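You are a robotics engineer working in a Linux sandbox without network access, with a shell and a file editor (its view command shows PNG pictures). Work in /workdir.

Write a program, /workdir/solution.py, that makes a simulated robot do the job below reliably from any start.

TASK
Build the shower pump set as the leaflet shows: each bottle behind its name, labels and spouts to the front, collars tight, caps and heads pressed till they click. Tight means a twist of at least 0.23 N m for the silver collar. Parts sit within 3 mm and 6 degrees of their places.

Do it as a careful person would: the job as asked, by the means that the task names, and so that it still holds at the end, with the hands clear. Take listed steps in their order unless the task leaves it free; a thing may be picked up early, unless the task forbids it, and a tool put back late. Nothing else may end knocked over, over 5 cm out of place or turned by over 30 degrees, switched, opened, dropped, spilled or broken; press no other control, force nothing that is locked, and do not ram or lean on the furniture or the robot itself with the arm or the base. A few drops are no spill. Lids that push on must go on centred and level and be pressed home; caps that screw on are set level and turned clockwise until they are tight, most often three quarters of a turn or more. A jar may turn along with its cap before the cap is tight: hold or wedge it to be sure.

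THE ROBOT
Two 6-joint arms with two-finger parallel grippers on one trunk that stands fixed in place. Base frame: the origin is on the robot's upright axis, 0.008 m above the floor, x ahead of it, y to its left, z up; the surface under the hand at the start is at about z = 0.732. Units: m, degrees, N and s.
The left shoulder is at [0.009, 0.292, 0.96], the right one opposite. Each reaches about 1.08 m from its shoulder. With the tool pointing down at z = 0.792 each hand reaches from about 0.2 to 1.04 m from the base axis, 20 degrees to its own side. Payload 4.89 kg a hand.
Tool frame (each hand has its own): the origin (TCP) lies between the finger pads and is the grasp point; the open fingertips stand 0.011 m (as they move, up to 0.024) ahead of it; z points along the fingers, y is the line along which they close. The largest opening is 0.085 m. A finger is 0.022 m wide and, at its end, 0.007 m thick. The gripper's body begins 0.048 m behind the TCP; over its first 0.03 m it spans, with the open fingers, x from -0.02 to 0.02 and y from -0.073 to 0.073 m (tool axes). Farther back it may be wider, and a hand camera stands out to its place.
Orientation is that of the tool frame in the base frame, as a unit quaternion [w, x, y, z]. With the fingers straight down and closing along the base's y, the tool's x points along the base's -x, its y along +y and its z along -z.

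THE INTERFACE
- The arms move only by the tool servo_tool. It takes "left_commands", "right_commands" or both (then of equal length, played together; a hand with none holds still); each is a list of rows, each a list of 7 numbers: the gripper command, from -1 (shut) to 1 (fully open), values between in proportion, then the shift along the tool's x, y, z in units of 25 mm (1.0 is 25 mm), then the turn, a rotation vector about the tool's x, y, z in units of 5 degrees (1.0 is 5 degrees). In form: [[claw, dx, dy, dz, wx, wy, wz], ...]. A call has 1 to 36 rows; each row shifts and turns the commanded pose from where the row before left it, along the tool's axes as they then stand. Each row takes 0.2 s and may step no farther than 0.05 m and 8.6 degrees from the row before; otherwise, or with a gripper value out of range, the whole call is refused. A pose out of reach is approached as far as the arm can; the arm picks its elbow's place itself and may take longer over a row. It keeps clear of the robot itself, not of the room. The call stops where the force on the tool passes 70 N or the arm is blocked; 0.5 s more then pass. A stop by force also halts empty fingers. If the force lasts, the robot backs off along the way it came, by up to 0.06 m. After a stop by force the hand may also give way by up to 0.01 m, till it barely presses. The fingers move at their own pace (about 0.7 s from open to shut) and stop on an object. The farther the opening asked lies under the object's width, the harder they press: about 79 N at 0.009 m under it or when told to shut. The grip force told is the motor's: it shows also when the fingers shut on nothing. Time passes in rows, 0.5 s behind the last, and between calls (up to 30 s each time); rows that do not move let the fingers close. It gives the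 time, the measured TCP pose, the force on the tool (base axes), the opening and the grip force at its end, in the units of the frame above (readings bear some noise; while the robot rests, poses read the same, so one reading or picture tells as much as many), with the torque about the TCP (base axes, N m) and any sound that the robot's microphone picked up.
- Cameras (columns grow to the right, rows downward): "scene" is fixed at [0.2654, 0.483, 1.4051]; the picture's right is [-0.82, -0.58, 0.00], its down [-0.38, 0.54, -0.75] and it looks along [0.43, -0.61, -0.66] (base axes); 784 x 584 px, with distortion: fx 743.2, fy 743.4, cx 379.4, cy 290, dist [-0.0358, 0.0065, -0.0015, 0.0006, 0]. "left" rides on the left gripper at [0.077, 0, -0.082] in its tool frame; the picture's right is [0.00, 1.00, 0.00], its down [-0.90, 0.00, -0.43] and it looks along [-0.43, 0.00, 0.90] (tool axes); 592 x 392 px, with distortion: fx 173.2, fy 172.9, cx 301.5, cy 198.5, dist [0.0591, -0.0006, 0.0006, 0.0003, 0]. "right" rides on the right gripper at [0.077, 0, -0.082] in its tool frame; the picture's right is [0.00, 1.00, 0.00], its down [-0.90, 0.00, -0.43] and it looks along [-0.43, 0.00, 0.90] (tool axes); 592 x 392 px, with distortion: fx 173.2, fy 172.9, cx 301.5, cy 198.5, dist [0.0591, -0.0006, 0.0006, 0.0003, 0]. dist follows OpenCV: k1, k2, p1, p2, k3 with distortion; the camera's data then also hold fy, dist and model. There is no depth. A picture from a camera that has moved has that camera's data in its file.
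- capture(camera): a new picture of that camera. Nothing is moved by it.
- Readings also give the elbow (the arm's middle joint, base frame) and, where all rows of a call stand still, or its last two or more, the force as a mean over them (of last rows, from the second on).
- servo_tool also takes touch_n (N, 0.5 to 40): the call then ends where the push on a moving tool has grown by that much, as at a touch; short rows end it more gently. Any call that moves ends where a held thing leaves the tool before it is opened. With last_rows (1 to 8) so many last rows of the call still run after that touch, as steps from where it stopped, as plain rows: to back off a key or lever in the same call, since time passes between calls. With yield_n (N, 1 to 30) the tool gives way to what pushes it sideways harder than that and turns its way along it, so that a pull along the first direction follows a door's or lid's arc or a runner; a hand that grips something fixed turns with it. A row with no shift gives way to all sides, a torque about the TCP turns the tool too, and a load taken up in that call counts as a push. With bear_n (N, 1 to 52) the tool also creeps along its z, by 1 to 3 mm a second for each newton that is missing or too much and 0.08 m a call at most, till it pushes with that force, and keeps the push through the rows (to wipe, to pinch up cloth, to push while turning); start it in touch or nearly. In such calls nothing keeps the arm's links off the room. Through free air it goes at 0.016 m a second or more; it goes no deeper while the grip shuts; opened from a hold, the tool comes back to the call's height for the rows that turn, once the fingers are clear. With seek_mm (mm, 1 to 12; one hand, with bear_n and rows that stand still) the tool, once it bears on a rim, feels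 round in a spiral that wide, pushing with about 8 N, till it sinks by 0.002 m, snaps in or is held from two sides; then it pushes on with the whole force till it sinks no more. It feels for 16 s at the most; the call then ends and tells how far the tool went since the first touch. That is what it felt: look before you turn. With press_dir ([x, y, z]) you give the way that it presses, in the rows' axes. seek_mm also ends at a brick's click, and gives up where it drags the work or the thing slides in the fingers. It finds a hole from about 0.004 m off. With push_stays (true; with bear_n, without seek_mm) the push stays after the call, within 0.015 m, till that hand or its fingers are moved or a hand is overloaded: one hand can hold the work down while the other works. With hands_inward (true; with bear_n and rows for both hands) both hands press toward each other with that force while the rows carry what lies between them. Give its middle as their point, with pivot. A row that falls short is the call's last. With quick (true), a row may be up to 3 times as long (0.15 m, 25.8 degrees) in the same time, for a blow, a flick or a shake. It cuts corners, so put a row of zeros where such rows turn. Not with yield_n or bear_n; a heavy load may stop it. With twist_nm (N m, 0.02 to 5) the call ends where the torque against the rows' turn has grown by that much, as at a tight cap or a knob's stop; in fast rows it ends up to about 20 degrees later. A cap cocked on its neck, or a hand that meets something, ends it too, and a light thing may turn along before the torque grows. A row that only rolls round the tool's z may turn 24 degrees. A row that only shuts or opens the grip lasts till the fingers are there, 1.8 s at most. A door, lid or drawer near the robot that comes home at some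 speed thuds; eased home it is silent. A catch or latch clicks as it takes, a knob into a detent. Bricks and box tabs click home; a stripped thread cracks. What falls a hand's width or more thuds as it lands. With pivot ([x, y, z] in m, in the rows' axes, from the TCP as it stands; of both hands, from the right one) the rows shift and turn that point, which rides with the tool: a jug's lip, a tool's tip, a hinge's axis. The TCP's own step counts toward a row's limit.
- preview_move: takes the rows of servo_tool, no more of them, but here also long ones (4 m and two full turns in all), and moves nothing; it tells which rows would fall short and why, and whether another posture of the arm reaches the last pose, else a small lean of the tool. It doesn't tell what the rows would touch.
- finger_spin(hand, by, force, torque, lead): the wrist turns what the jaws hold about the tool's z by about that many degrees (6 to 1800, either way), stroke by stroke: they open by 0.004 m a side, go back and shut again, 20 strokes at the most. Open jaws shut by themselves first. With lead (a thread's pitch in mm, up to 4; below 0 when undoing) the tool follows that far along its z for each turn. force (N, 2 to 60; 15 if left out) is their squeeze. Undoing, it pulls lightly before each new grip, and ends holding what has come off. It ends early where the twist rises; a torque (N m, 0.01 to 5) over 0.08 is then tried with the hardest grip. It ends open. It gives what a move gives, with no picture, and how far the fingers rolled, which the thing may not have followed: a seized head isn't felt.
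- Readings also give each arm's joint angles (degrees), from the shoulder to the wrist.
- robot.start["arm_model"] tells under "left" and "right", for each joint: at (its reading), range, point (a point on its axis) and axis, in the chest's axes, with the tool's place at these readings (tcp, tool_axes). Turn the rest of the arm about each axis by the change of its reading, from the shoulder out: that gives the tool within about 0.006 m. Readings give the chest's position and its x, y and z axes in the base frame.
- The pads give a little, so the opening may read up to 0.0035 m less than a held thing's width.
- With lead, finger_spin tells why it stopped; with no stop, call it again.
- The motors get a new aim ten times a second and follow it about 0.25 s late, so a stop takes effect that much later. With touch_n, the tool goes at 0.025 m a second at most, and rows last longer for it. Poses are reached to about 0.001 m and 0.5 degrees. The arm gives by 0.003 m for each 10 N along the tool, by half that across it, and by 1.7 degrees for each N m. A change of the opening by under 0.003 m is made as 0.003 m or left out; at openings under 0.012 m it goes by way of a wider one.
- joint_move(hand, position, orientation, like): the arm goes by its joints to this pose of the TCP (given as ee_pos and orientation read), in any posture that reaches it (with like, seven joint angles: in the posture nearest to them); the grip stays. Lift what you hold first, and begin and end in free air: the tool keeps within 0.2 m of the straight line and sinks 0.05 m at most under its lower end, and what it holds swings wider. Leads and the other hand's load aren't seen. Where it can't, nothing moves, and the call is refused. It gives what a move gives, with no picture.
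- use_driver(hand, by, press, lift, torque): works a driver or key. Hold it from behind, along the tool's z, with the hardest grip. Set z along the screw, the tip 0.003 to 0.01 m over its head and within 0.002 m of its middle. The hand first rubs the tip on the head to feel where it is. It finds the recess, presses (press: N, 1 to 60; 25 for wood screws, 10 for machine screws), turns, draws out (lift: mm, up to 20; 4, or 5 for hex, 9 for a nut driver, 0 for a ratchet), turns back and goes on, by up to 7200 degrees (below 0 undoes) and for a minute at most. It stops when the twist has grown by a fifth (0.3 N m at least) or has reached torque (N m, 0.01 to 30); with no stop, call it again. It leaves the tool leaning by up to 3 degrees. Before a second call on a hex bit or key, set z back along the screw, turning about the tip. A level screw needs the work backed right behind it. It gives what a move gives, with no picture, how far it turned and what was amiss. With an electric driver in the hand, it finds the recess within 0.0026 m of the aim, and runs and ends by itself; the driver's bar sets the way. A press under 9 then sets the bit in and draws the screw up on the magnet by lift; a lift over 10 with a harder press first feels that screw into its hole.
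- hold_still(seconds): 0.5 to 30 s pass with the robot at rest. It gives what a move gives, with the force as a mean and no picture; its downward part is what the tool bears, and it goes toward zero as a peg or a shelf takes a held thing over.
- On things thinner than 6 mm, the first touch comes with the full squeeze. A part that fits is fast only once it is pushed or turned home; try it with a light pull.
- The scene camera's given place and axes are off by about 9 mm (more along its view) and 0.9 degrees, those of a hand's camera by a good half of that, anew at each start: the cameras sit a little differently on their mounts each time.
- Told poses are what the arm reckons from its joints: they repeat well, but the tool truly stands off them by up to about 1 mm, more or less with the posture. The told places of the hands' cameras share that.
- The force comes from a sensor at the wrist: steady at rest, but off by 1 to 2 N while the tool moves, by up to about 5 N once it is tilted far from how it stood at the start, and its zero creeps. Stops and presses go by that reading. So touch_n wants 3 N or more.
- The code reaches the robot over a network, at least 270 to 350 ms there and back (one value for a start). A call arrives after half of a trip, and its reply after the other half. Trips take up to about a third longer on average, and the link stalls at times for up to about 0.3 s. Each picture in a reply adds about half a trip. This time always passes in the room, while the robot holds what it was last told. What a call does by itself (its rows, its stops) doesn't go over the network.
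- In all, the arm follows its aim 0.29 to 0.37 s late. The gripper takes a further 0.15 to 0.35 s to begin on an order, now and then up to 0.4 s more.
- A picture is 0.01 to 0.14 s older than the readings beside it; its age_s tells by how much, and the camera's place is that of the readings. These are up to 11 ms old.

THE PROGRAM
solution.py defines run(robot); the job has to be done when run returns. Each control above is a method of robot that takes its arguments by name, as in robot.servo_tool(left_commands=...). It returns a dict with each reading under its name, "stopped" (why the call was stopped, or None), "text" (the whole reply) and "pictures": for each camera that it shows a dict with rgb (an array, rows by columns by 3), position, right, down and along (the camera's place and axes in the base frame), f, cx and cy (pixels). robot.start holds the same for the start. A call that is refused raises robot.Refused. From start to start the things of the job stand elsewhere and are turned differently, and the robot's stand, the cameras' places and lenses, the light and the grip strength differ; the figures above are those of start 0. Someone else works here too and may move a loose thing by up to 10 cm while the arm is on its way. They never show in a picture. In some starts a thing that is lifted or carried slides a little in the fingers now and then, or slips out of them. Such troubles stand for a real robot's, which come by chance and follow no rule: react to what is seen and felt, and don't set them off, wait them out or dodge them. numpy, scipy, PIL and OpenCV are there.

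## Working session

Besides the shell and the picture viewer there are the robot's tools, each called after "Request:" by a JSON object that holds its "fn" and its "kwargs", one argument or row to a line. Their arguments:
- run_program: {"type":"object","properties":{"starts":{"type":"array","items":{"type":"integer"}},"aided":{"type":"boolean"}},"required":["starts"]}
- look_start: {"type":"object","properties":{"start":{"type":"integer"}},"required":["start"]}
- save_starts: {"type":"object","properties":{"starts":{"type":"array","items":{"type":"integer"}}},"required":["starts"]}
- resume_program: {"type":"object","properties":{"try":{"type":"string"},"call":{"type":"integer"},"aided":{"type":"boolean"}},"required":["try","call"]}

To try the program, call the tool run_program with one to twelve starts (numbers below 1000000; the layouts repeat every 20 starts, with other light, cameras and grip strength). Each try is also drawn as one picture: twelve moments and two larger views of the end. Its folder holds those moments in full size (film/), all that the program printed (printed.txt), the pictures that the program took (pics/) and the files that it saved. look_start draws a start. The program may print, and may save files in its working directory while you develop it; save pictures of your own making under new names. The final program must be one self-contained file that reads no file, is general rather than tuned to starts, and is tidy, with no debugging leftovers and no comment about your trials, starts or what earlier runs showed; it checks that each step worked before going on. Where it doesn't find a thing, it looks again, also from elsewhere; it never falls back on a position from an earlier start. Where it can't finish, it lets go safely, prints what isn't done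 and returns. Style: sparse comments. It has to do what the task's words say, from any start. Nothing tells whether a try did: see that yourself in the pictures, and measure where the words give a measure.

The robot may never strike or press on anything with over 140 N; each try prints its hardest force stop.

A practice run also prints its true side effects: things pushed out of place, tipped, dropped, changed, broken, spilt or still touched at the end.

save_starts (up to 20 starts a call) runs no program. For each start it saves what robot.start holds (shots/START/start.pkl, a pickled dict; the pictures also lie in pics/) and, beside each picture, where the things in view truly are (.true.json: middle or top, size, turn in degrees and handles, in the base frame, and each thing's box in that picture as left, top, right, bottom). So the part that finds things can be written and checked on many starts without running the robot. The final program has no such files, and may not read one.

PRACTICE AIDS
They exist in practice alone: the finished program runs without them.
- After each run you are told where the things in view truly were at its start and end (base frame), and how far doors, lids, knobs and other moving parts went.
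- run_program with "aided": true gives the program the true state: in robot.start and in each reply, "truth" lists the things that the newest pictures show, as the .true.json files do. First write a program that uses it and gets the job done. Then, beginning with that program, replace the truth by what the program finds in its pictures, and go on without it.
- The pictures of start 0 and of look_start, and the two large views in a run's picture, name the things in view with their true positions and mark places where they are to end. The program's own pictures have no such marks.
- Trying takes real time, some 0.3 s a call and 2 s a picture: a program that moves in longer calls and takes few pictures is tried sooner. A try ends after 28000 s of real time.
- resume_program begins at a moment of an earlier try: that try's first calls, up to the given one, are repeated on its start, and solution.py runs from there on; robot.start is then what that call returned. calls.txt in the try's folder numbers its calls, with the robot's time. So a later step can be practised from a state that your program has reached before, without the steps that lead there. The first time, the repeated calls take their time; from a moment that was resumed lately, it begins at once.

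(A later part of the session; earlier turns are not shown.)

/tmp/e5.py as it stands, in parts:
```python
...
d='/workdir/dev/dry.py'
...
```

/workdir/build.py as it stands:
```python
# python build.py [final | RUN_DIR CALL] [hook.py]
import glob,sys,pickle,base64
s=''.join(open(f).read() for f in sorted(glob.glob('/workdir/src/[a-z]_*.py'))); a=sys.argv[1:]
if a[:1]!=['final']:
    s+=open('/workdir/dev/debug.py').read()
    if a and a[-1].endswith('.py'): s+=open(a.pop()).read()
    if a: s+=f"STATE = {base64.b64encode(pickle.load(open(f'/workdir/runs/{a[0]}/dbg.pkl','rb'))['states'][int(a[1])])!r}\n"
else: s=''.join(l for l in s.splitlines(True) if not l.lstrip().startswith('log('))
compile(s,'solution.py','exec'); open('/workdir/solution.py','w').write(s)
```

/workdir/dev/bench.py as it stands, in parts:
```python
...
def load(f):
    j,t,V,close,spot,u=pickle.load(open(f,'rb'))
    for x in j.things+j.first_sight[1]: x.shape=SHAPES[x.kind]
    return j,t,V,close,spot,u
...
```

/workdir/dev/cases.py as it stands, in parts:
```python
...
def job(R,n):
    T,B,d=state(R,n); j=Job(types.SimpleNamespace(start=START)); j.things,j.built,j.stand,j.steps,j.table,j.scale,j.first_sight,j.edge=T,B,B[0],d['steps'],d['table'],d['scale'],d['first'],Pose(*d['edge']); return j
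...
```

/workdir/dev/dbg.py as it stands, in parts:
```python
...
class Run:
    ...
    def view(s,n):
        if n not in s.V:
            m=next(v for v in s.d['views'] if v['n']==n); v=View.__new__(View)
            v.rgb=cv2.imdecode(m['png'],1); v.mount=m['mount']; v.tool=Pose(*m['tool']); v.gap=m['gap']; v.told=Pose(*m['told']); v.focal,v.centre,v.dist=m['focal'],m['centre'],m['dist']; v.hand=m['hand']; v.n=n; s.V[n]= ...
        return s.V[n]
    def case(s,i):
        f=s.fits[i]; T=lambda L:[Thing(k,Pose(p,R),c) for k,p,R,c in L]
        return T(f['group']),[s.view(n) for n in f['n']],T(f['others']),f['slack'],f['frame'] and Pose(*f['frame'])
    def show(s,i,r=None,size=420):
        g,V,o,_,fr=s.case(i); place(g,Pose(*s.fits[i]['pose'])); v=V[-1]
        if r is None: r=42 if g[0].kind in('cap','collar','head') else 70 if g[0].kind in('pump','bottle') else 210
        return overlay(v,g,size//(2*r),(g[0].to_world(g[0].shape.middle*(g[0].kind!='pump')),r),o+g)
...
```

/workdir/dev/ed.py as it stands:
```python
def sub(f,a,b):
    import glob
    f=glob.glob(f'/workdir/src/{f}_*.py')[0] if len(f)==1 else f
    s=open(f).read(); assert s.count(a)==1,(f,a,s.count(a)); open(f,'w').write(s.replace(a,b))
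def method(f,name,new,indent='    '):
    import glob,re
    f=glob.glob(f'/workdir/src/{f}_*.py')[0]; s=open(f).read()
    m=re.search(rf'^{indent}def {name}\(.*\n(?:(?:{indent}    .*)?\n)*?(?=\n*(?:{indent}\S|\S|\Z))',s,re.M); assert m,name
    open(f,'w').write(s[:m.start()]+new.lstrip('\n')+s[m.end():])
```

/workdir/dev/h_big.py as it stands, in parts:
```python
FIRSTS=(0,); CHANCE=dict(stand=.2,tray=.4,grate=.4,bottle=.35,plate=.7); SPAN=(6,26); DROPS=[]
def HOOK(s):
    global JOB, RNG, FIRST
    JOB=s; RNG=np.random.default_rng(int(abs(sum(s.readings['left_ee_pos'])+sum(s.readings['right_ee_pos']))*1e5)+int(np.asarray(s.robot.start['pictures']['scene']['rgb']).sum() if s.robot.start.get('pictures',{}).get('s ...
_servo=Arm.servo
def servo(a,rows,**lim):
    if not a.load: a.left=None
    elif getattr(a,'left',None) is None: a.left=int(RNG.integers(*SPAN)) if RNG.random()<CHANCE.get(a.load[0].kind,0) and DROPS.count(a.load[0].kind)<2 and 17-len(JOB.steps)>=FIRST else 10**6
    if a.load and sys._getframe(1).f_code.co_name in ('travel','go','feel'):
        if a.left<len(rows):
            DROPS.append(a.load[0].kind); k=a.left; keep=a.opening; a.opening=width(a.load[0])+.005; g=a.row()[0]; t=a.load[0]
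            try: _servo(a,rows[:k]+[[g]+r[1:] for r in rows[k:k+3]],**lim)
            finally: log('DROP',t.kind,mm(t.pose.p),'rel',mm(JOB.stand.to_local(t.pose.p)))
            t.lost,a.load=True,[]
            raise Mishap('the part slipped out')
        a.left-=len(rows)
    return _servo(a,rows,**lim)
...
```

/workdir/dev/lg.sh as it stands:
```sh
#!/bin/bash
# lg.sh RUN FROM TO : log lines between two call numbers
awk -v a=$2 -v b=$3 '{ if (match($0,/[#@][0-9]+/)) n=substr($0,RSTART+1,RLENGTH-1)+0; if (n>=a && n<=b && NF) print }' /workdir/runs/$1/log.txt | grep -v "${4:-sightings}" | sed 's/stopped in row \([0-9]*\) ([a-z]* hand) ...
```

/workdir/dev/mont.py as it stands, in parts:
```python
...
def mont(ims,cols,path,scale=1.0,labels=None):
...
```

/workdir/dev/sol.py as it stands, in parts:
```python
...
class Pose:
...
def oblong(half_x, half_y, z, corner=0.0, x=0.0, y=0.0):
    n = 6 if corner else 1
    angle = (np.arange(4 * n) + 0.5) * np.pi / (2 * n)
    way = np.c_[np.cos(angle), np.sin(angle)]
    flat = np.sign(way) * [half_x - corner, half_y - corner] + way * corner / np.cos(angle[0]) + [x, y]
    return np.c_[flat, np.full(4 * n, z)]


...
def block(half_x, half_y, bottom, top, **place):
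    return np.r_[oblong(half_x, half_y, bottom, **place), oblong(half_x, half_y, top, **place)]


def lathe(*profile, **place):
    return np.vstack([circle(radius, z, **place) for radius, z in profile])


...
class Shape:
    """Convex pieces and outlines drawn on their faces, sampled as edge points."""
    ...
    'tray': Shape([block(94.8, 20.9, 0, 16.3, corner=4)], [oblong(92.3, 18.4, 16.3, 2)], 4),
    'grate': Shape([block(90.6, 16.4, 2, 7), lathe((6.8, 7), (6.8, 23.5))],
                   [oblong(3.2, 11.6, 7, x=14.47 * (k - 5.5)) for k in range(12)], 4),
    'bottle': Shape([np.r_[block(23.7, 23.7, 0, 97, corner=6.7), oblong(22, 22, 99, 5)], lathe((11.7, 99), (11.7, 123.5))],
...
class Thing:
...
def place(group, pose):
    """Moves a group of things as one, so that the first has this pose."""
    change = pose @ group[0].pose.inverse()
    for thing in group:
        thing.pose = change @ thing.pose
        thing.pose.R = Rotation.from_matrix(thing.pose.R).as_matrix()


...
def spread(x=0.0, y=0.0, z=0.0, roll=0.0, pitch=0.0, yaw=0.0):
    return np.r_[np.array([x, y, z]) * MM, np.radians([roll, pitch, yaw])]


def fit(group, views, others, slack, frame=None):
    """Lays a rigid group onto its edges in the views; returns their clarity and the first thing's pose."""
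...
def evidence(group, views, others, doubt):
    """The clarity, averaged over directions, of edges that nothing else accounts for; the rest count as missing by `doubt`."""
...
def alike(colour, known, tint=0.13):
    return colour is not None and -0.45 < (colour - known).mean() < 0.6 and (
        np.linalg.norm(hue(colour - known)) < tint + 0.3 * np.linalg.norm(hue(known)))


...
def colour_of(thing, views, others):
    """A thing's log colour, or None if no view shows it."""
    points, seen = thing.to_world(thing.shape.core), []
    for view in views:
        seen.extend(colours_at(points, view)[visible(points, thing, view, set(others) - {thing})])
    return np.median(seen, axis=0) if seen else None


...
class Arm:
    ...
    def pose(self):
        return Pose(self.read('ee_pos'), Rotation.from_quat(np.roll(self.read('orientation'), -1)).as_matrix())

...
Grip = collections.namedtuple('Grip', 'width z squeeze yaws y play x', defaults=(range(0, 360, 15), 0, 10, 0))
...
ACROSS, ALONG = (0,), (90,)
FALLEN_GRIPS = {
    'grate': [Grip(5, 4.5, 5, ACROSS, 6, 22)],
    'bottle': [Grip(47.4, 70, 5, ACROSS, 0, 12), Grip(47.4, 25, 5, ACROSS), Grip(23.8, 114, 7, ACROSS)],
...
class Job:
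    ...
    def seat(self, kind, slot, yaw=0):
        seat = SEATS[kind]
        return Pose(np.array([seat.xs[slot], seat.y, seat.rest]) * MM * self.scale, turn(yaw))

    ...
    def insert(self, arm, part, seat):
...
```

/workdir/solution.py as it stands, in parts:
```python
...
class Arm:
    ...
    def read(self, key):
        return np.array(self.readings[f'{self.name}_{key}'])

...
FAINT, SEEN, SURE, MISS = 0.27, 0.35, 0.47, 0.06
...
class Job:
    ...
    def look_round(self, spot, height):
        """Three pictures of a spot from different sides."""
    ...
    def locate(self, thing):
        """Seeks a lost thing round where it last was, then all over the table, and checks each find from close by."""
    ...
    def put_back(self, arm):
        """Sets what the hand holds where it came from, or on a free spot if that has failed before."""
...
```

View /workdir/pics/m.png

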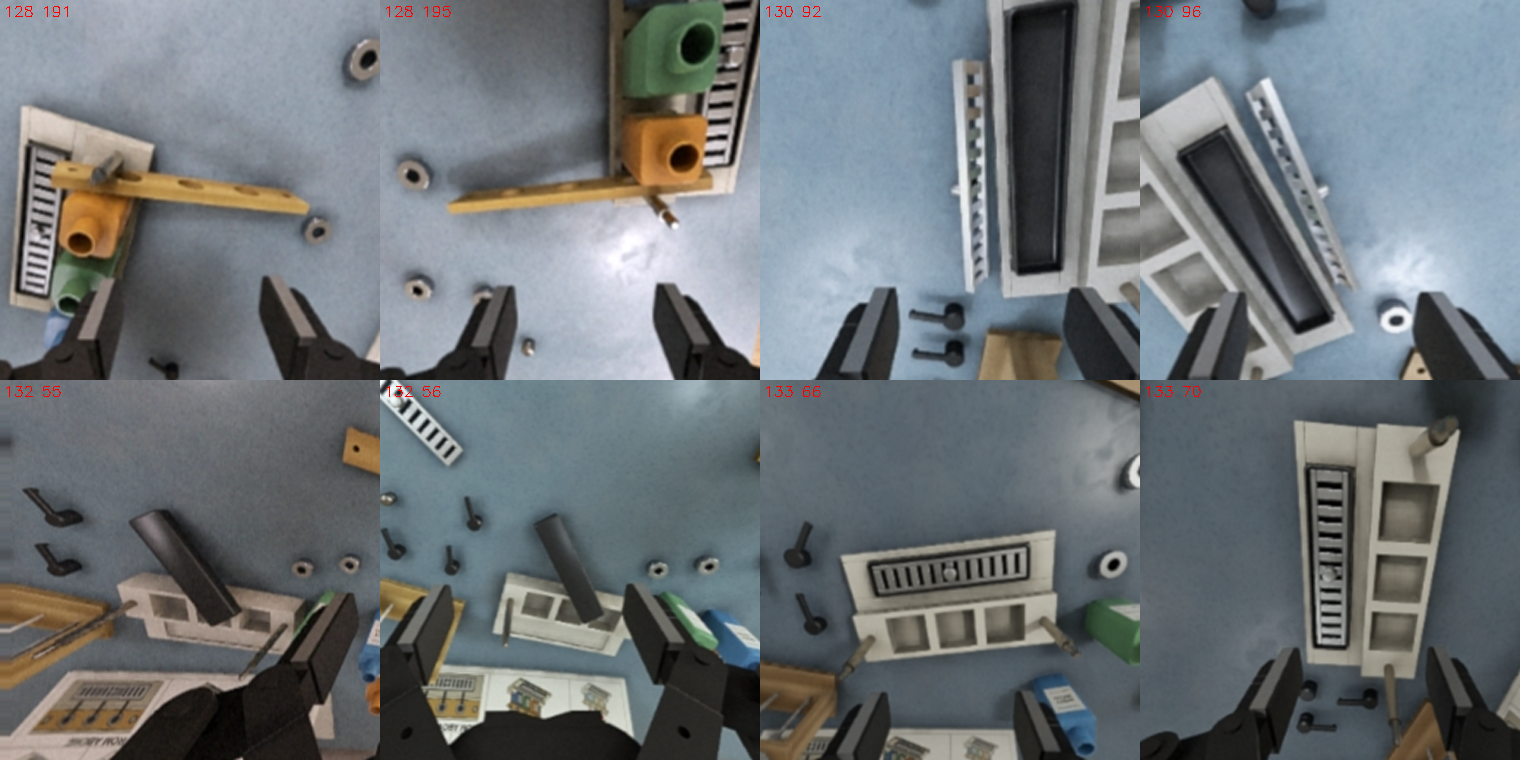

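```bash
cd /workdir && bash dev/lg.sh 033_start130 118 131 | grep -v "travel\|park" | cut -c1-130; bash dev/lg.sh 033_start132 375 405 | grep -v "travel\|park\|held_at" | cut -c1-130;  cat > /tmp/v.py <<'E'
import sys; sys.path.insert(0,'dev')
from dbg import *
ims=[];L=[]
for r,a,b in (('130',84,260),('132',362,420)):
    R=Run('033_start'+r); last=None
    for v in R.d['views']:
        if a<v['n']<b:
            for u in R.d['truth'][v['n']] or []:
                if 'grate' in u['name']:
                    k=(tuple(np.round(np.array(u['centre'])*1e3)),u.get('turn'))
                    if k!=last: print(r,v['n'],{x:y for x,y in u.items() if x not in('name','box')}); last=k
    I=[i for i,f in enumerate(R.fits) if f['who']=='track' and f['group'][0][0]=='grate' and (120<f['n'][0]<131 if r=='130' else 390<f['n'][0]<404)]
    for i in (I[0],I[-1]): ims.append(R.show(i,125,500)); L.append(f"{r} {R.fits[i]['n']}")
mont(ims,4,'/workdir/pics/m.png',labels=L)
E
OMP_NUM_THREADS=1 python /tmp/v.py | cut -c1-200
```

```text
#119 t379 l tour n7 g85 -> 520.2 20.8 1020.8 y-79.9 F 0.1 -1.2 -1.4 T 0.02 gap 85.3/0  
== install @121 grate 0
right @121 grate 765.7 -132.9 766.7 y-76 t123
pick @121 left grate 765.7 -132.9 766.7 y-76 t123 [-25.0 29.8 4.4 y0 t90]
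fit29 @125 track grate 0.59 d 0.8 1.0 0.0 r 0.0 0.0 -0.1
fit30 @125 track grate 0.59 d 0.9 1.0 0.0 r -0.0 0.0 -0.1
#126 t408 l go n11 g27 -> 738.7 -111.9 830.7 y103.5 F -0.4 -0.2 -0.1 T 0.02 gap 27.6/0  
#127 t411 l feel n9 g27 -> 739.5 -113.4 789.1 y103.2 F -0.1 0.3 -0.5 T -0.02 gap 27.6/0  
fit35 @128 track grate 0.29 d -1.2 1.6 -0.0 r -0.0 -0.0 0.2
fit36 @128 track grate 0.29 d -1.6 1.6 0.0 r -0.0 -0.0 0.2
#129 t414 l grip n1 g0 -> 739.7 -113.1 789.1 y103.2 F -0.4 0.4 -0.5 T -0.02 gap 7.6/33  
#130 t416 l grip n1 g27 -> 739.7 -113.1 789.1 y103.1 F -0.1 0.4 -0.5 T -0.02 gap 27.2/0  
TROUBLE ('grate', 0) the grate was not gripped
locate @130 grate 763.3 -133.9 766.7 y-76 t123
fit215 @378 track grate 0.64 d 0.5 -1.3 0.0 r 0.0 0.0 0.2
#379 t780 l go n16 g27 -> 656.3 -212.5 819.4 y77.3 F -1.1 0.2 -1.9 T 0.02 gap 27.2/0  
#380 t783 l feel n9 g27 -> 656.8 -213.0 777.8 y76.5 F -1.3 0.4 -1.8 T 0.03 gap 27.2/0  
fit216 @381 track grate 0.44 d 0.1 2.1 0.0 r -0.0 -0.0 -0.2
fit217 @381 track grate 0.44 d 0.1 2.1 0.0 r 0.0 0.0 -0.2
right @381 grate 678.9 -240.1 754.9 y-103 t123
relocate @381 stand 764.8 -196.3 737.7 y75 t0
pick @381 right stand 764.8 -196.3 737.7 y75 t0 [0.0 5.3 47.9 y180 t180]
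fit222 @385 track stand 0.81 d 0.5 0.1 0.0 r -0.0 0.0 0.1
#386 t812 r go n16 g17 -> 758.9 -194.1 816.9 y75.2 F -0.3 -0.1 -0.1 T 0.01 gap 16.8/0  
#387 t814 r feel n7 g17 -> 760.7 -194.3 785.0 y75.2 F -0.4 0.1 0.7 T 0.01 gap 16.8/0  
fit223 @388 track stand 0.72 d 0.0 -0.2 -0.0 r 0.0 0.0 -0.0
#389 t816 r grip n1 g0 -> 760.3 -194.2 785.1 y75.3 F -2.7 1.6 1.1 T 0.06 gap 6.8/73  
set_down @389 right [515.0 -160.0 737.2 y75 t0]
#392 t824 r go n2 g0 -> 509.7 -157.8 798.5 y75.2 F 0.1 0.2 -8.7 T 0.03 gap 6.8/74  
#393 t825 r feel n2 g0 -> 510.1 -159.3 792.6 y75.2 F -0.1 0.6 -9.2 T 0.0 gap 6.8/74  
#394 t828 r feel n7 g0 -> 510.1 -158.3 785.6 y75.2 F -0.1 0.1 -9.0 T 0.04 gap 6.8/74 STOP7 touch
release @394 right
#395 t829 r grip n1 g15 -> 510.2 -158.4 785.8 y75.2 F 0.1 0.0 -0.3 T 0.01 gap 14.4/0  
#396 t831 r go n3 g15 -> 510.2 -158.2 815.4 y75.2 F 0.0 0.1 -0.3 T 0.01 gap 14.4/0  
fit227 @397 track stand 0.76 d 0.2 -0.4 -0.0 r 0.0 -0.0 -0.1
right @397 grate 678.9 -240.1 754.9 y-103 t123
pick @397 left grate 678.9 -240.1 754.9 y-103 t123 [25.0 29.6 4.3 y0 t90]
fit228 @401 track grate 0.49 d -0.7 2.4 0.0 r -0.0 -0.0 0.1
fit229 @401 track grate 0.59 d -7.5 8.2 0.0 r 0.0 -0.0 0.3
#402 t855 l go n16 g27 -> 651.4 -260.4 818.5 y76.4 F -0.8 0.7 -1.5 T 0.0 gap 27.2/0  
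#403 t857 l feel n9 g27 -> 651.5 -260.8 793.2 y77.2 F -0.9 0.5 -2.3 T 0.02 gap 27.2/0 STOP8 touch
#404 t858 l go n2 g27 -> 651.3 -258.9 818.3 y76.4 F -1.0 0.5 -2.4 T 0.0 gap 27.2/0  
TROUBLE ('grate', 0) the hand met something on its way to the grate
locate @404 grate 676.4 -240.1 754.9 y-103 t123
130 86 {'centre': [0.755, -0.136, 0.761], 'size': [0.179, 0.033, 0.024], 'yaw': 104.0, 'tilt': 123, 'foot_top_z': [0.741, 0.781]}
130 133 {'centre': [0.756, -0.136, 0.761], 'size': [0.179, 0.033, 0.024], 'yaw': 103.0, 'tilt': 123, 'foot_top_z': [0.741, 0.781]}
130 213 {'centre': [0.755, -0.136, 0.761], 'size': [0.179, 0.033, 0.024], 'yaw': 104.0, 'tilt': 123, 'foot_top_z': [0.741, 0.781]}
132 364 {'centre': [0.659, -0.239, 0.748], 'size': [0.174, 0.032, 0.023], 'yaw': 77.0, 'tilt': 123, 'foot_top_z': [0.729, 0.768]}
132 407 {'centre': [0.663, -0.24, 0.748], 'size': [0.174, 0.032, 0.023], 'yaw': 78.0, 'tilt': 123, 'foot_top_z': [0.729, 0.768]}
```

View /workdir/pics/m.png

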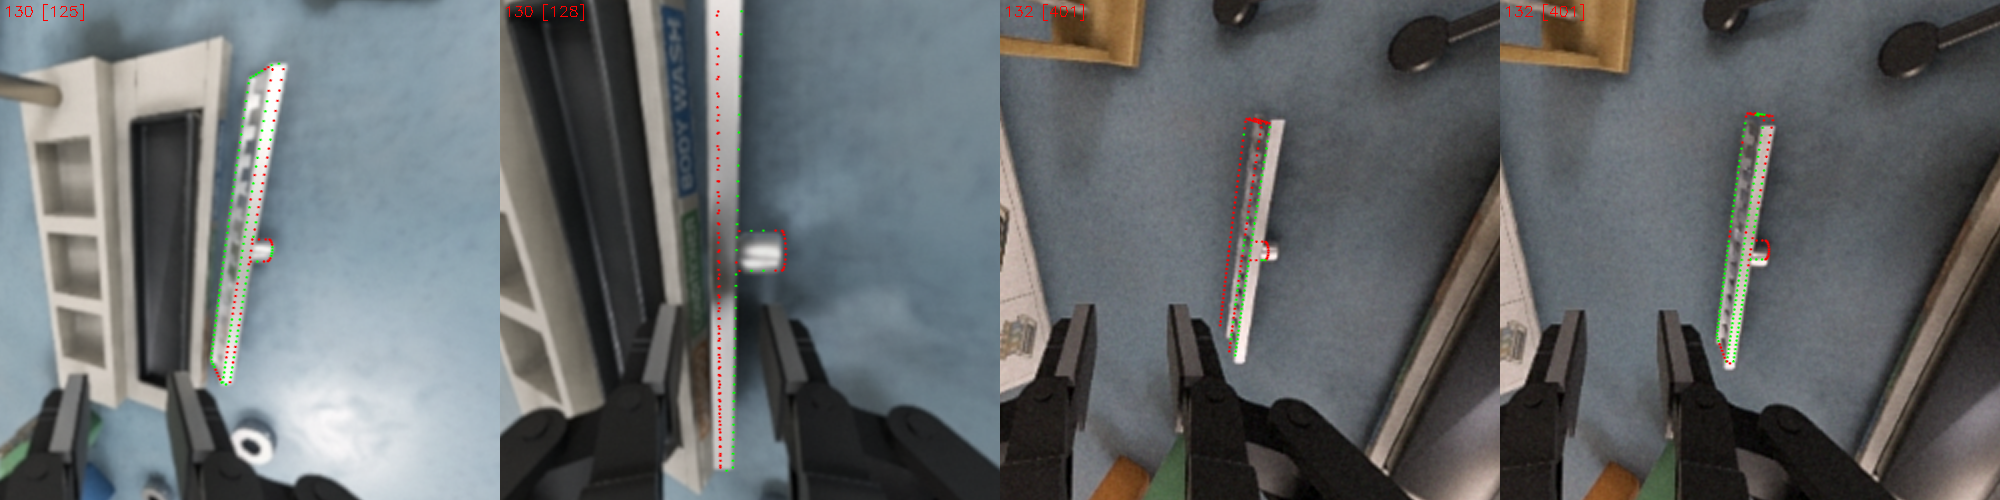

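```bash
cd /workdir && cat > /tmp/v.py <<'E'
import sys,glob; sys.path.insert(0,'dev')
from dbg import *
C={'up':[],'side':[],'seat':[]}
for d in sorted(glob.glob('runs/028_*'))[:8]+['runs/033_start130','runs/033_start132']:
    R=Run(d[5:]); k=0
    for i,f in enumerate(R.fits):
        if f['group'][0][0]=='grate' and f['who'] in('track','<genexpr>') and f['shown']>.25 and f['slack'][0]<.003:
            key='side' if Pose(*f['pose']).tilt>100 else 'up' if f['who']=='track' else 'seat'
            if '033' in d and key!='side': continue
            g,V,o,_,fr=R.case(i); place(g,Pose(*f['pose'])); C[key].append((g,V,o))
print({k:len(v) for k,v in C.items()})
for lo,hi,top in ((2,7,23.5),(0,7,23.5),(0,7.5,23.5),(0,8,24),(-.5,7.5,23.5),(-1,7,23)):
    S=Shape([block(90.6, 16.4, lo, hi), lathe((6.8, hi), (6.8, top))],[oblong(3.2, 11.6, hi, x=14.47 * (k - 5.5)) for k in range(12)], 4)
    out=[]
    for key,L in C.items():
        s=[]
        for g,V,o in L: g[0].shape=S; s.append(fit(g,V,o,spread(2,2,yaw=2),Pose(g[0].pose.p))[0])
        out.append(f'{key} {np.mean(s):.3f} min {min(s):.2f}')
    print(lo,hi,top,*out)
E
OMP_NUM_THREADS=1 python /tmp/v.py | cut -c1-200
```

```text
{'up': 16, 'side': 11, 'seat': 8}
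2 7 23.5 up 0.784 min 0.67 side 0.544 min 0.43 seat 0.799 min 0.75
0 7 23.5 up 0.786 min 0.69 side 0.736 min 0.54 seat 0.882 min 0.83
0 7.5 23.5 up 0.764 min 0.68 side 0.758 min 0.53 seat 0.869 min 0.82
0 8 24 up 0.719 min 0.63 side 0.738 min 0.51 seat 0.830 min 0.79
-0.5 7.5 23.5 up 0.762 min 0.67 side 0.715 min 0.51 seat 0.868 min 0.82
-1 7 23 up 0.784 min 0.69 side 0.709 min 0.51 seat 0.888 min 0.84
```

```bash
cd /workdir && cat > /tmp/e.py <<'E'
import sys; sys.path.insert(0,'dev')
from ed import *
sub('a',"block(90.6, 16.4, 2, 7), lathe((6.8, 7), (6.8, 23.5))","block(90.6, 16.4, 0, 7.2), lathe((6.8, 7.2), (6.8, 23.5))")
sub('a',"oblong(3.2, 11.6, 7, x","oblong(3.2, 11.6, 7.2, x")
sub('d',"Grip(5, 4.5, 5, ACROSS, 6, 22)","Grip(8, 3.6, 5, ACROSS, 6, 19)")
E
python /tmp/e.py; cat dev/load.py | head -8 | cut -c1-200; cat > /tmp/v.py <<'E'
import sys,glob; sys.path.insert(0,'dev')
from cases import *
for r,n,ns,what in (('033_start133',56,(70,72,74),'both'),('033_start130',70,(92,94,96),'tray'),('033_start130',42,(57,59,61),'tray'),('033_start132',40,(74,76,78),'none'),('028_start137',148,(163,165,167),'both')):
    R=Run(r); j=job(R,n); V=[R.view(x) for x in ns]
    T={k:Thing(k,j.stand.pose@j.seat(k,0),j.scale) for k in('tray','grate')}; o=[t for t in j.things if t.kind not in T]
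    print(r,what,'grate %.2f %.2f'%(fit([T['grate']],V,o+[T['tray']],spread(.7,.7,.3))[0],evidence([T['grate']],V,o+[T['tray']],0)),'tray %.2f %.2f'%(fit([T['tray']],V,o,spread(.7,.7,.3))[0],evidence([T['tray']],V,o,0)),[alike(colour_of(T[k],V,o),next(t for t in j.things if t.kind==k).colour) for k in('grate','tray')])
E
python build.py; OMP_NUM_THREADS=1 python /tmp/v.py | cut -c1-200
```

```text
import glob,pickle,sys,types,numpy as np,cv2,time
sys.path.insert(0,'/workdir/dev')
from mont import mont
src=''.join(open(f).read() for f in sorted(glob.glob('/workdir/src/[a-z]_*.py')))
open('/workdir/dev/sol.py','w').write(src)
import sol
from sol import *
sol.log=lambda *a:None
033_start133 both grate 0.82 0.61 tray 0.59 0.62 [np.True_, np.False_]
033_start130 tray grate 0.30 0.19 tray 0.65 0.64 [np.False_, np.True_]
033_start130 tray grate 0.26 0.21 tray 0.62 0.64 [np.False_, np.True_]
033_start132 none grate 0.24 0.34 tray 0.39 0.34 [np.True_, np.False_]
028_start137 both grate 0.80 0.70 tray 0.66 0.58 [np.True_, np.False_]
```

```bash
cd /workdir && cat > /tmp/e.py <<'E'
import sys; sys.path.insert(0,'dev')
from ed import *
method('e','recover','''
    def take_stock(self):
        """Parts that were thrown out of the stand as it fell have to be found and fitted anew."""
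        views = self.look_round(self.stand.middle, 0.18)
        while self.built[-1].kind in ('tray', 'grate') and fit(self.built[-1:], views, self.things, spread(0.7, 0.7, 0.3))[0] < SURE:
            self.built[-1].lost = True
            self.steps.insert(0, (self.built.pop().kind, 0))

    def recover(self):
        """Empties the hands and finds what is lost."""
        for arm in self.arms:
            self.put_back(arm)
        if self.built and self.stand.lost:
            self.locate(self.stand)
            self.take_stock()
        for thing in [thing for thing in self.things if thing.lost]:
            self.locate(thing)
''')
E
python /tmp/e.py; python - <<'E'
s=open('/workdir/dev/h_big.py').read()
s=s.replace("CHANCE=dict(stand=.2,tray=.4,grate=.4,bottle=.35,plate=.7); SPAN=(6,26)","CHANCE=dict(stand=.7,cap=.3,pump=.35,collar=.25,head=.25); SPAN=(5,36)")
s=s.replace("; s.steps[6:]=[]; s.straighten=lambda *_: None","").replace("DROPS.count(a.load[0].kind)<2","DROPS.count(a.load[0].kind)<1").replace("RNG.integers(*SPAN)","RNG.integers(*(SPAN if a.load[0].kind!='stand' else (4,16)))")
open('/workdir/dev/h_small.py','w').write(s)
E
cat dev/h_small.py | cut -c1-250 | sed -n '1p;8p'; python build.py dev/h_small.py; grep -n "def take_stock" -A18 solution.py | head -22; bash dev/lg.sh 033_start120 44 51 | cut -c1-130
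```

```text
FIRSTS=(0,); CHANCE=dict(stand=.7,cap=.3,pump=.35,collar=.25,head=.25); SPAN=(5,36); DROPS=[]
    elif getattr(a,'left',None) is None: a.left=int(RNG.integers(*(SPAN if a.load[0].kind!='stand' else (4,16)))) if RNG.random()<CHANCE.get(a.load[0].kind,0) and DROPS.count(a.load[0].kind)<1 and 17-len(JOB.steps)>=FIRST else 10**6
1703:    def take_stock(self):
1704-        """Parts that were thrown out of the stand as it fell have to be found and fitted anew."""
1705-        views = self.look_round(self.stand.middle, 0.18)
1706-        while self.built[-1].kind in ('tray', 'grate') and fit(self.built[-1:], views, self.things, spread(0.7, 0.7, 0.3))[0] < SURE:
1707-            self.built[-1].lost = True
1708-            self.steps.insert(0, (self.built.pop().kind, 0))
1709-
1710-    def recover(self):
1711-        """Empties the hands and finds what is lost."""
1712-        for arm in self.arms:
1713-            self.put_back(arm)
1714-        if self.built and self.stand.lost:
1715-            self.locate(self.stand)
1716-            self.take_stock()
1717-        for thing in [thing for thing in self.things if thing.lost]:
1718-            self.locate(thing)
1719-
1720-    def persist(self, action):
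1721-        """Puts things in order and tries again until the action works or the same trouble has come too often."""
fit2 @44 track tray 0.63 d -2.2 0.2 0.0 r -0.0 0.0 0.2
#45 t160 l go n11 g48 -> 638.6 -172.1 811.1 y83.5 F 0.1 -0.3 -0.4 T 0.01 gap 48.4/0  
#46 t162 l feel n6 g48 -> 639.7 -172.4 783.6 y83.5 F -0.2 -0.4 -0.2 T 0.0 gap 48.4/0  
fit3 @47 track tray 0.44 d -1.2 0.8 0.0 r -0.0 0.0 -0.5
fit4 @47 track tray 0.49 d -2.8 -2.1 0.0 r 0.0 -0.0 -1.2
#48 t165 l grip n1 g39 -> 639.3 -172.7 785.0 y83.5 F -0.6 -0.1 2.7 T 0.0 gap 39.6/0  
#49 t167 l grip n1 g36 -> 639.3 -172.7 782.8 y83.5 F 0.2 -0.3 -0.2 T 0.01 gap 36.4/0  
#50 t168 l grip n1 g52 -> 639.3 -172.8 783.3 y83.4 F 0.3 -0.2 -0.3 T 0.0 gap 52.0/0  
TROUBLE ('tray', 0) the tray was not gripped
locate @50 tray 637.9 -173.7 753.2 y83 t0
#51 t176 l park n35 g52 -> 379.5 621.4 1076.4 y0.1 F 0.5 -1.0 -0.2 T -0.01 gap 52.0/0  
```

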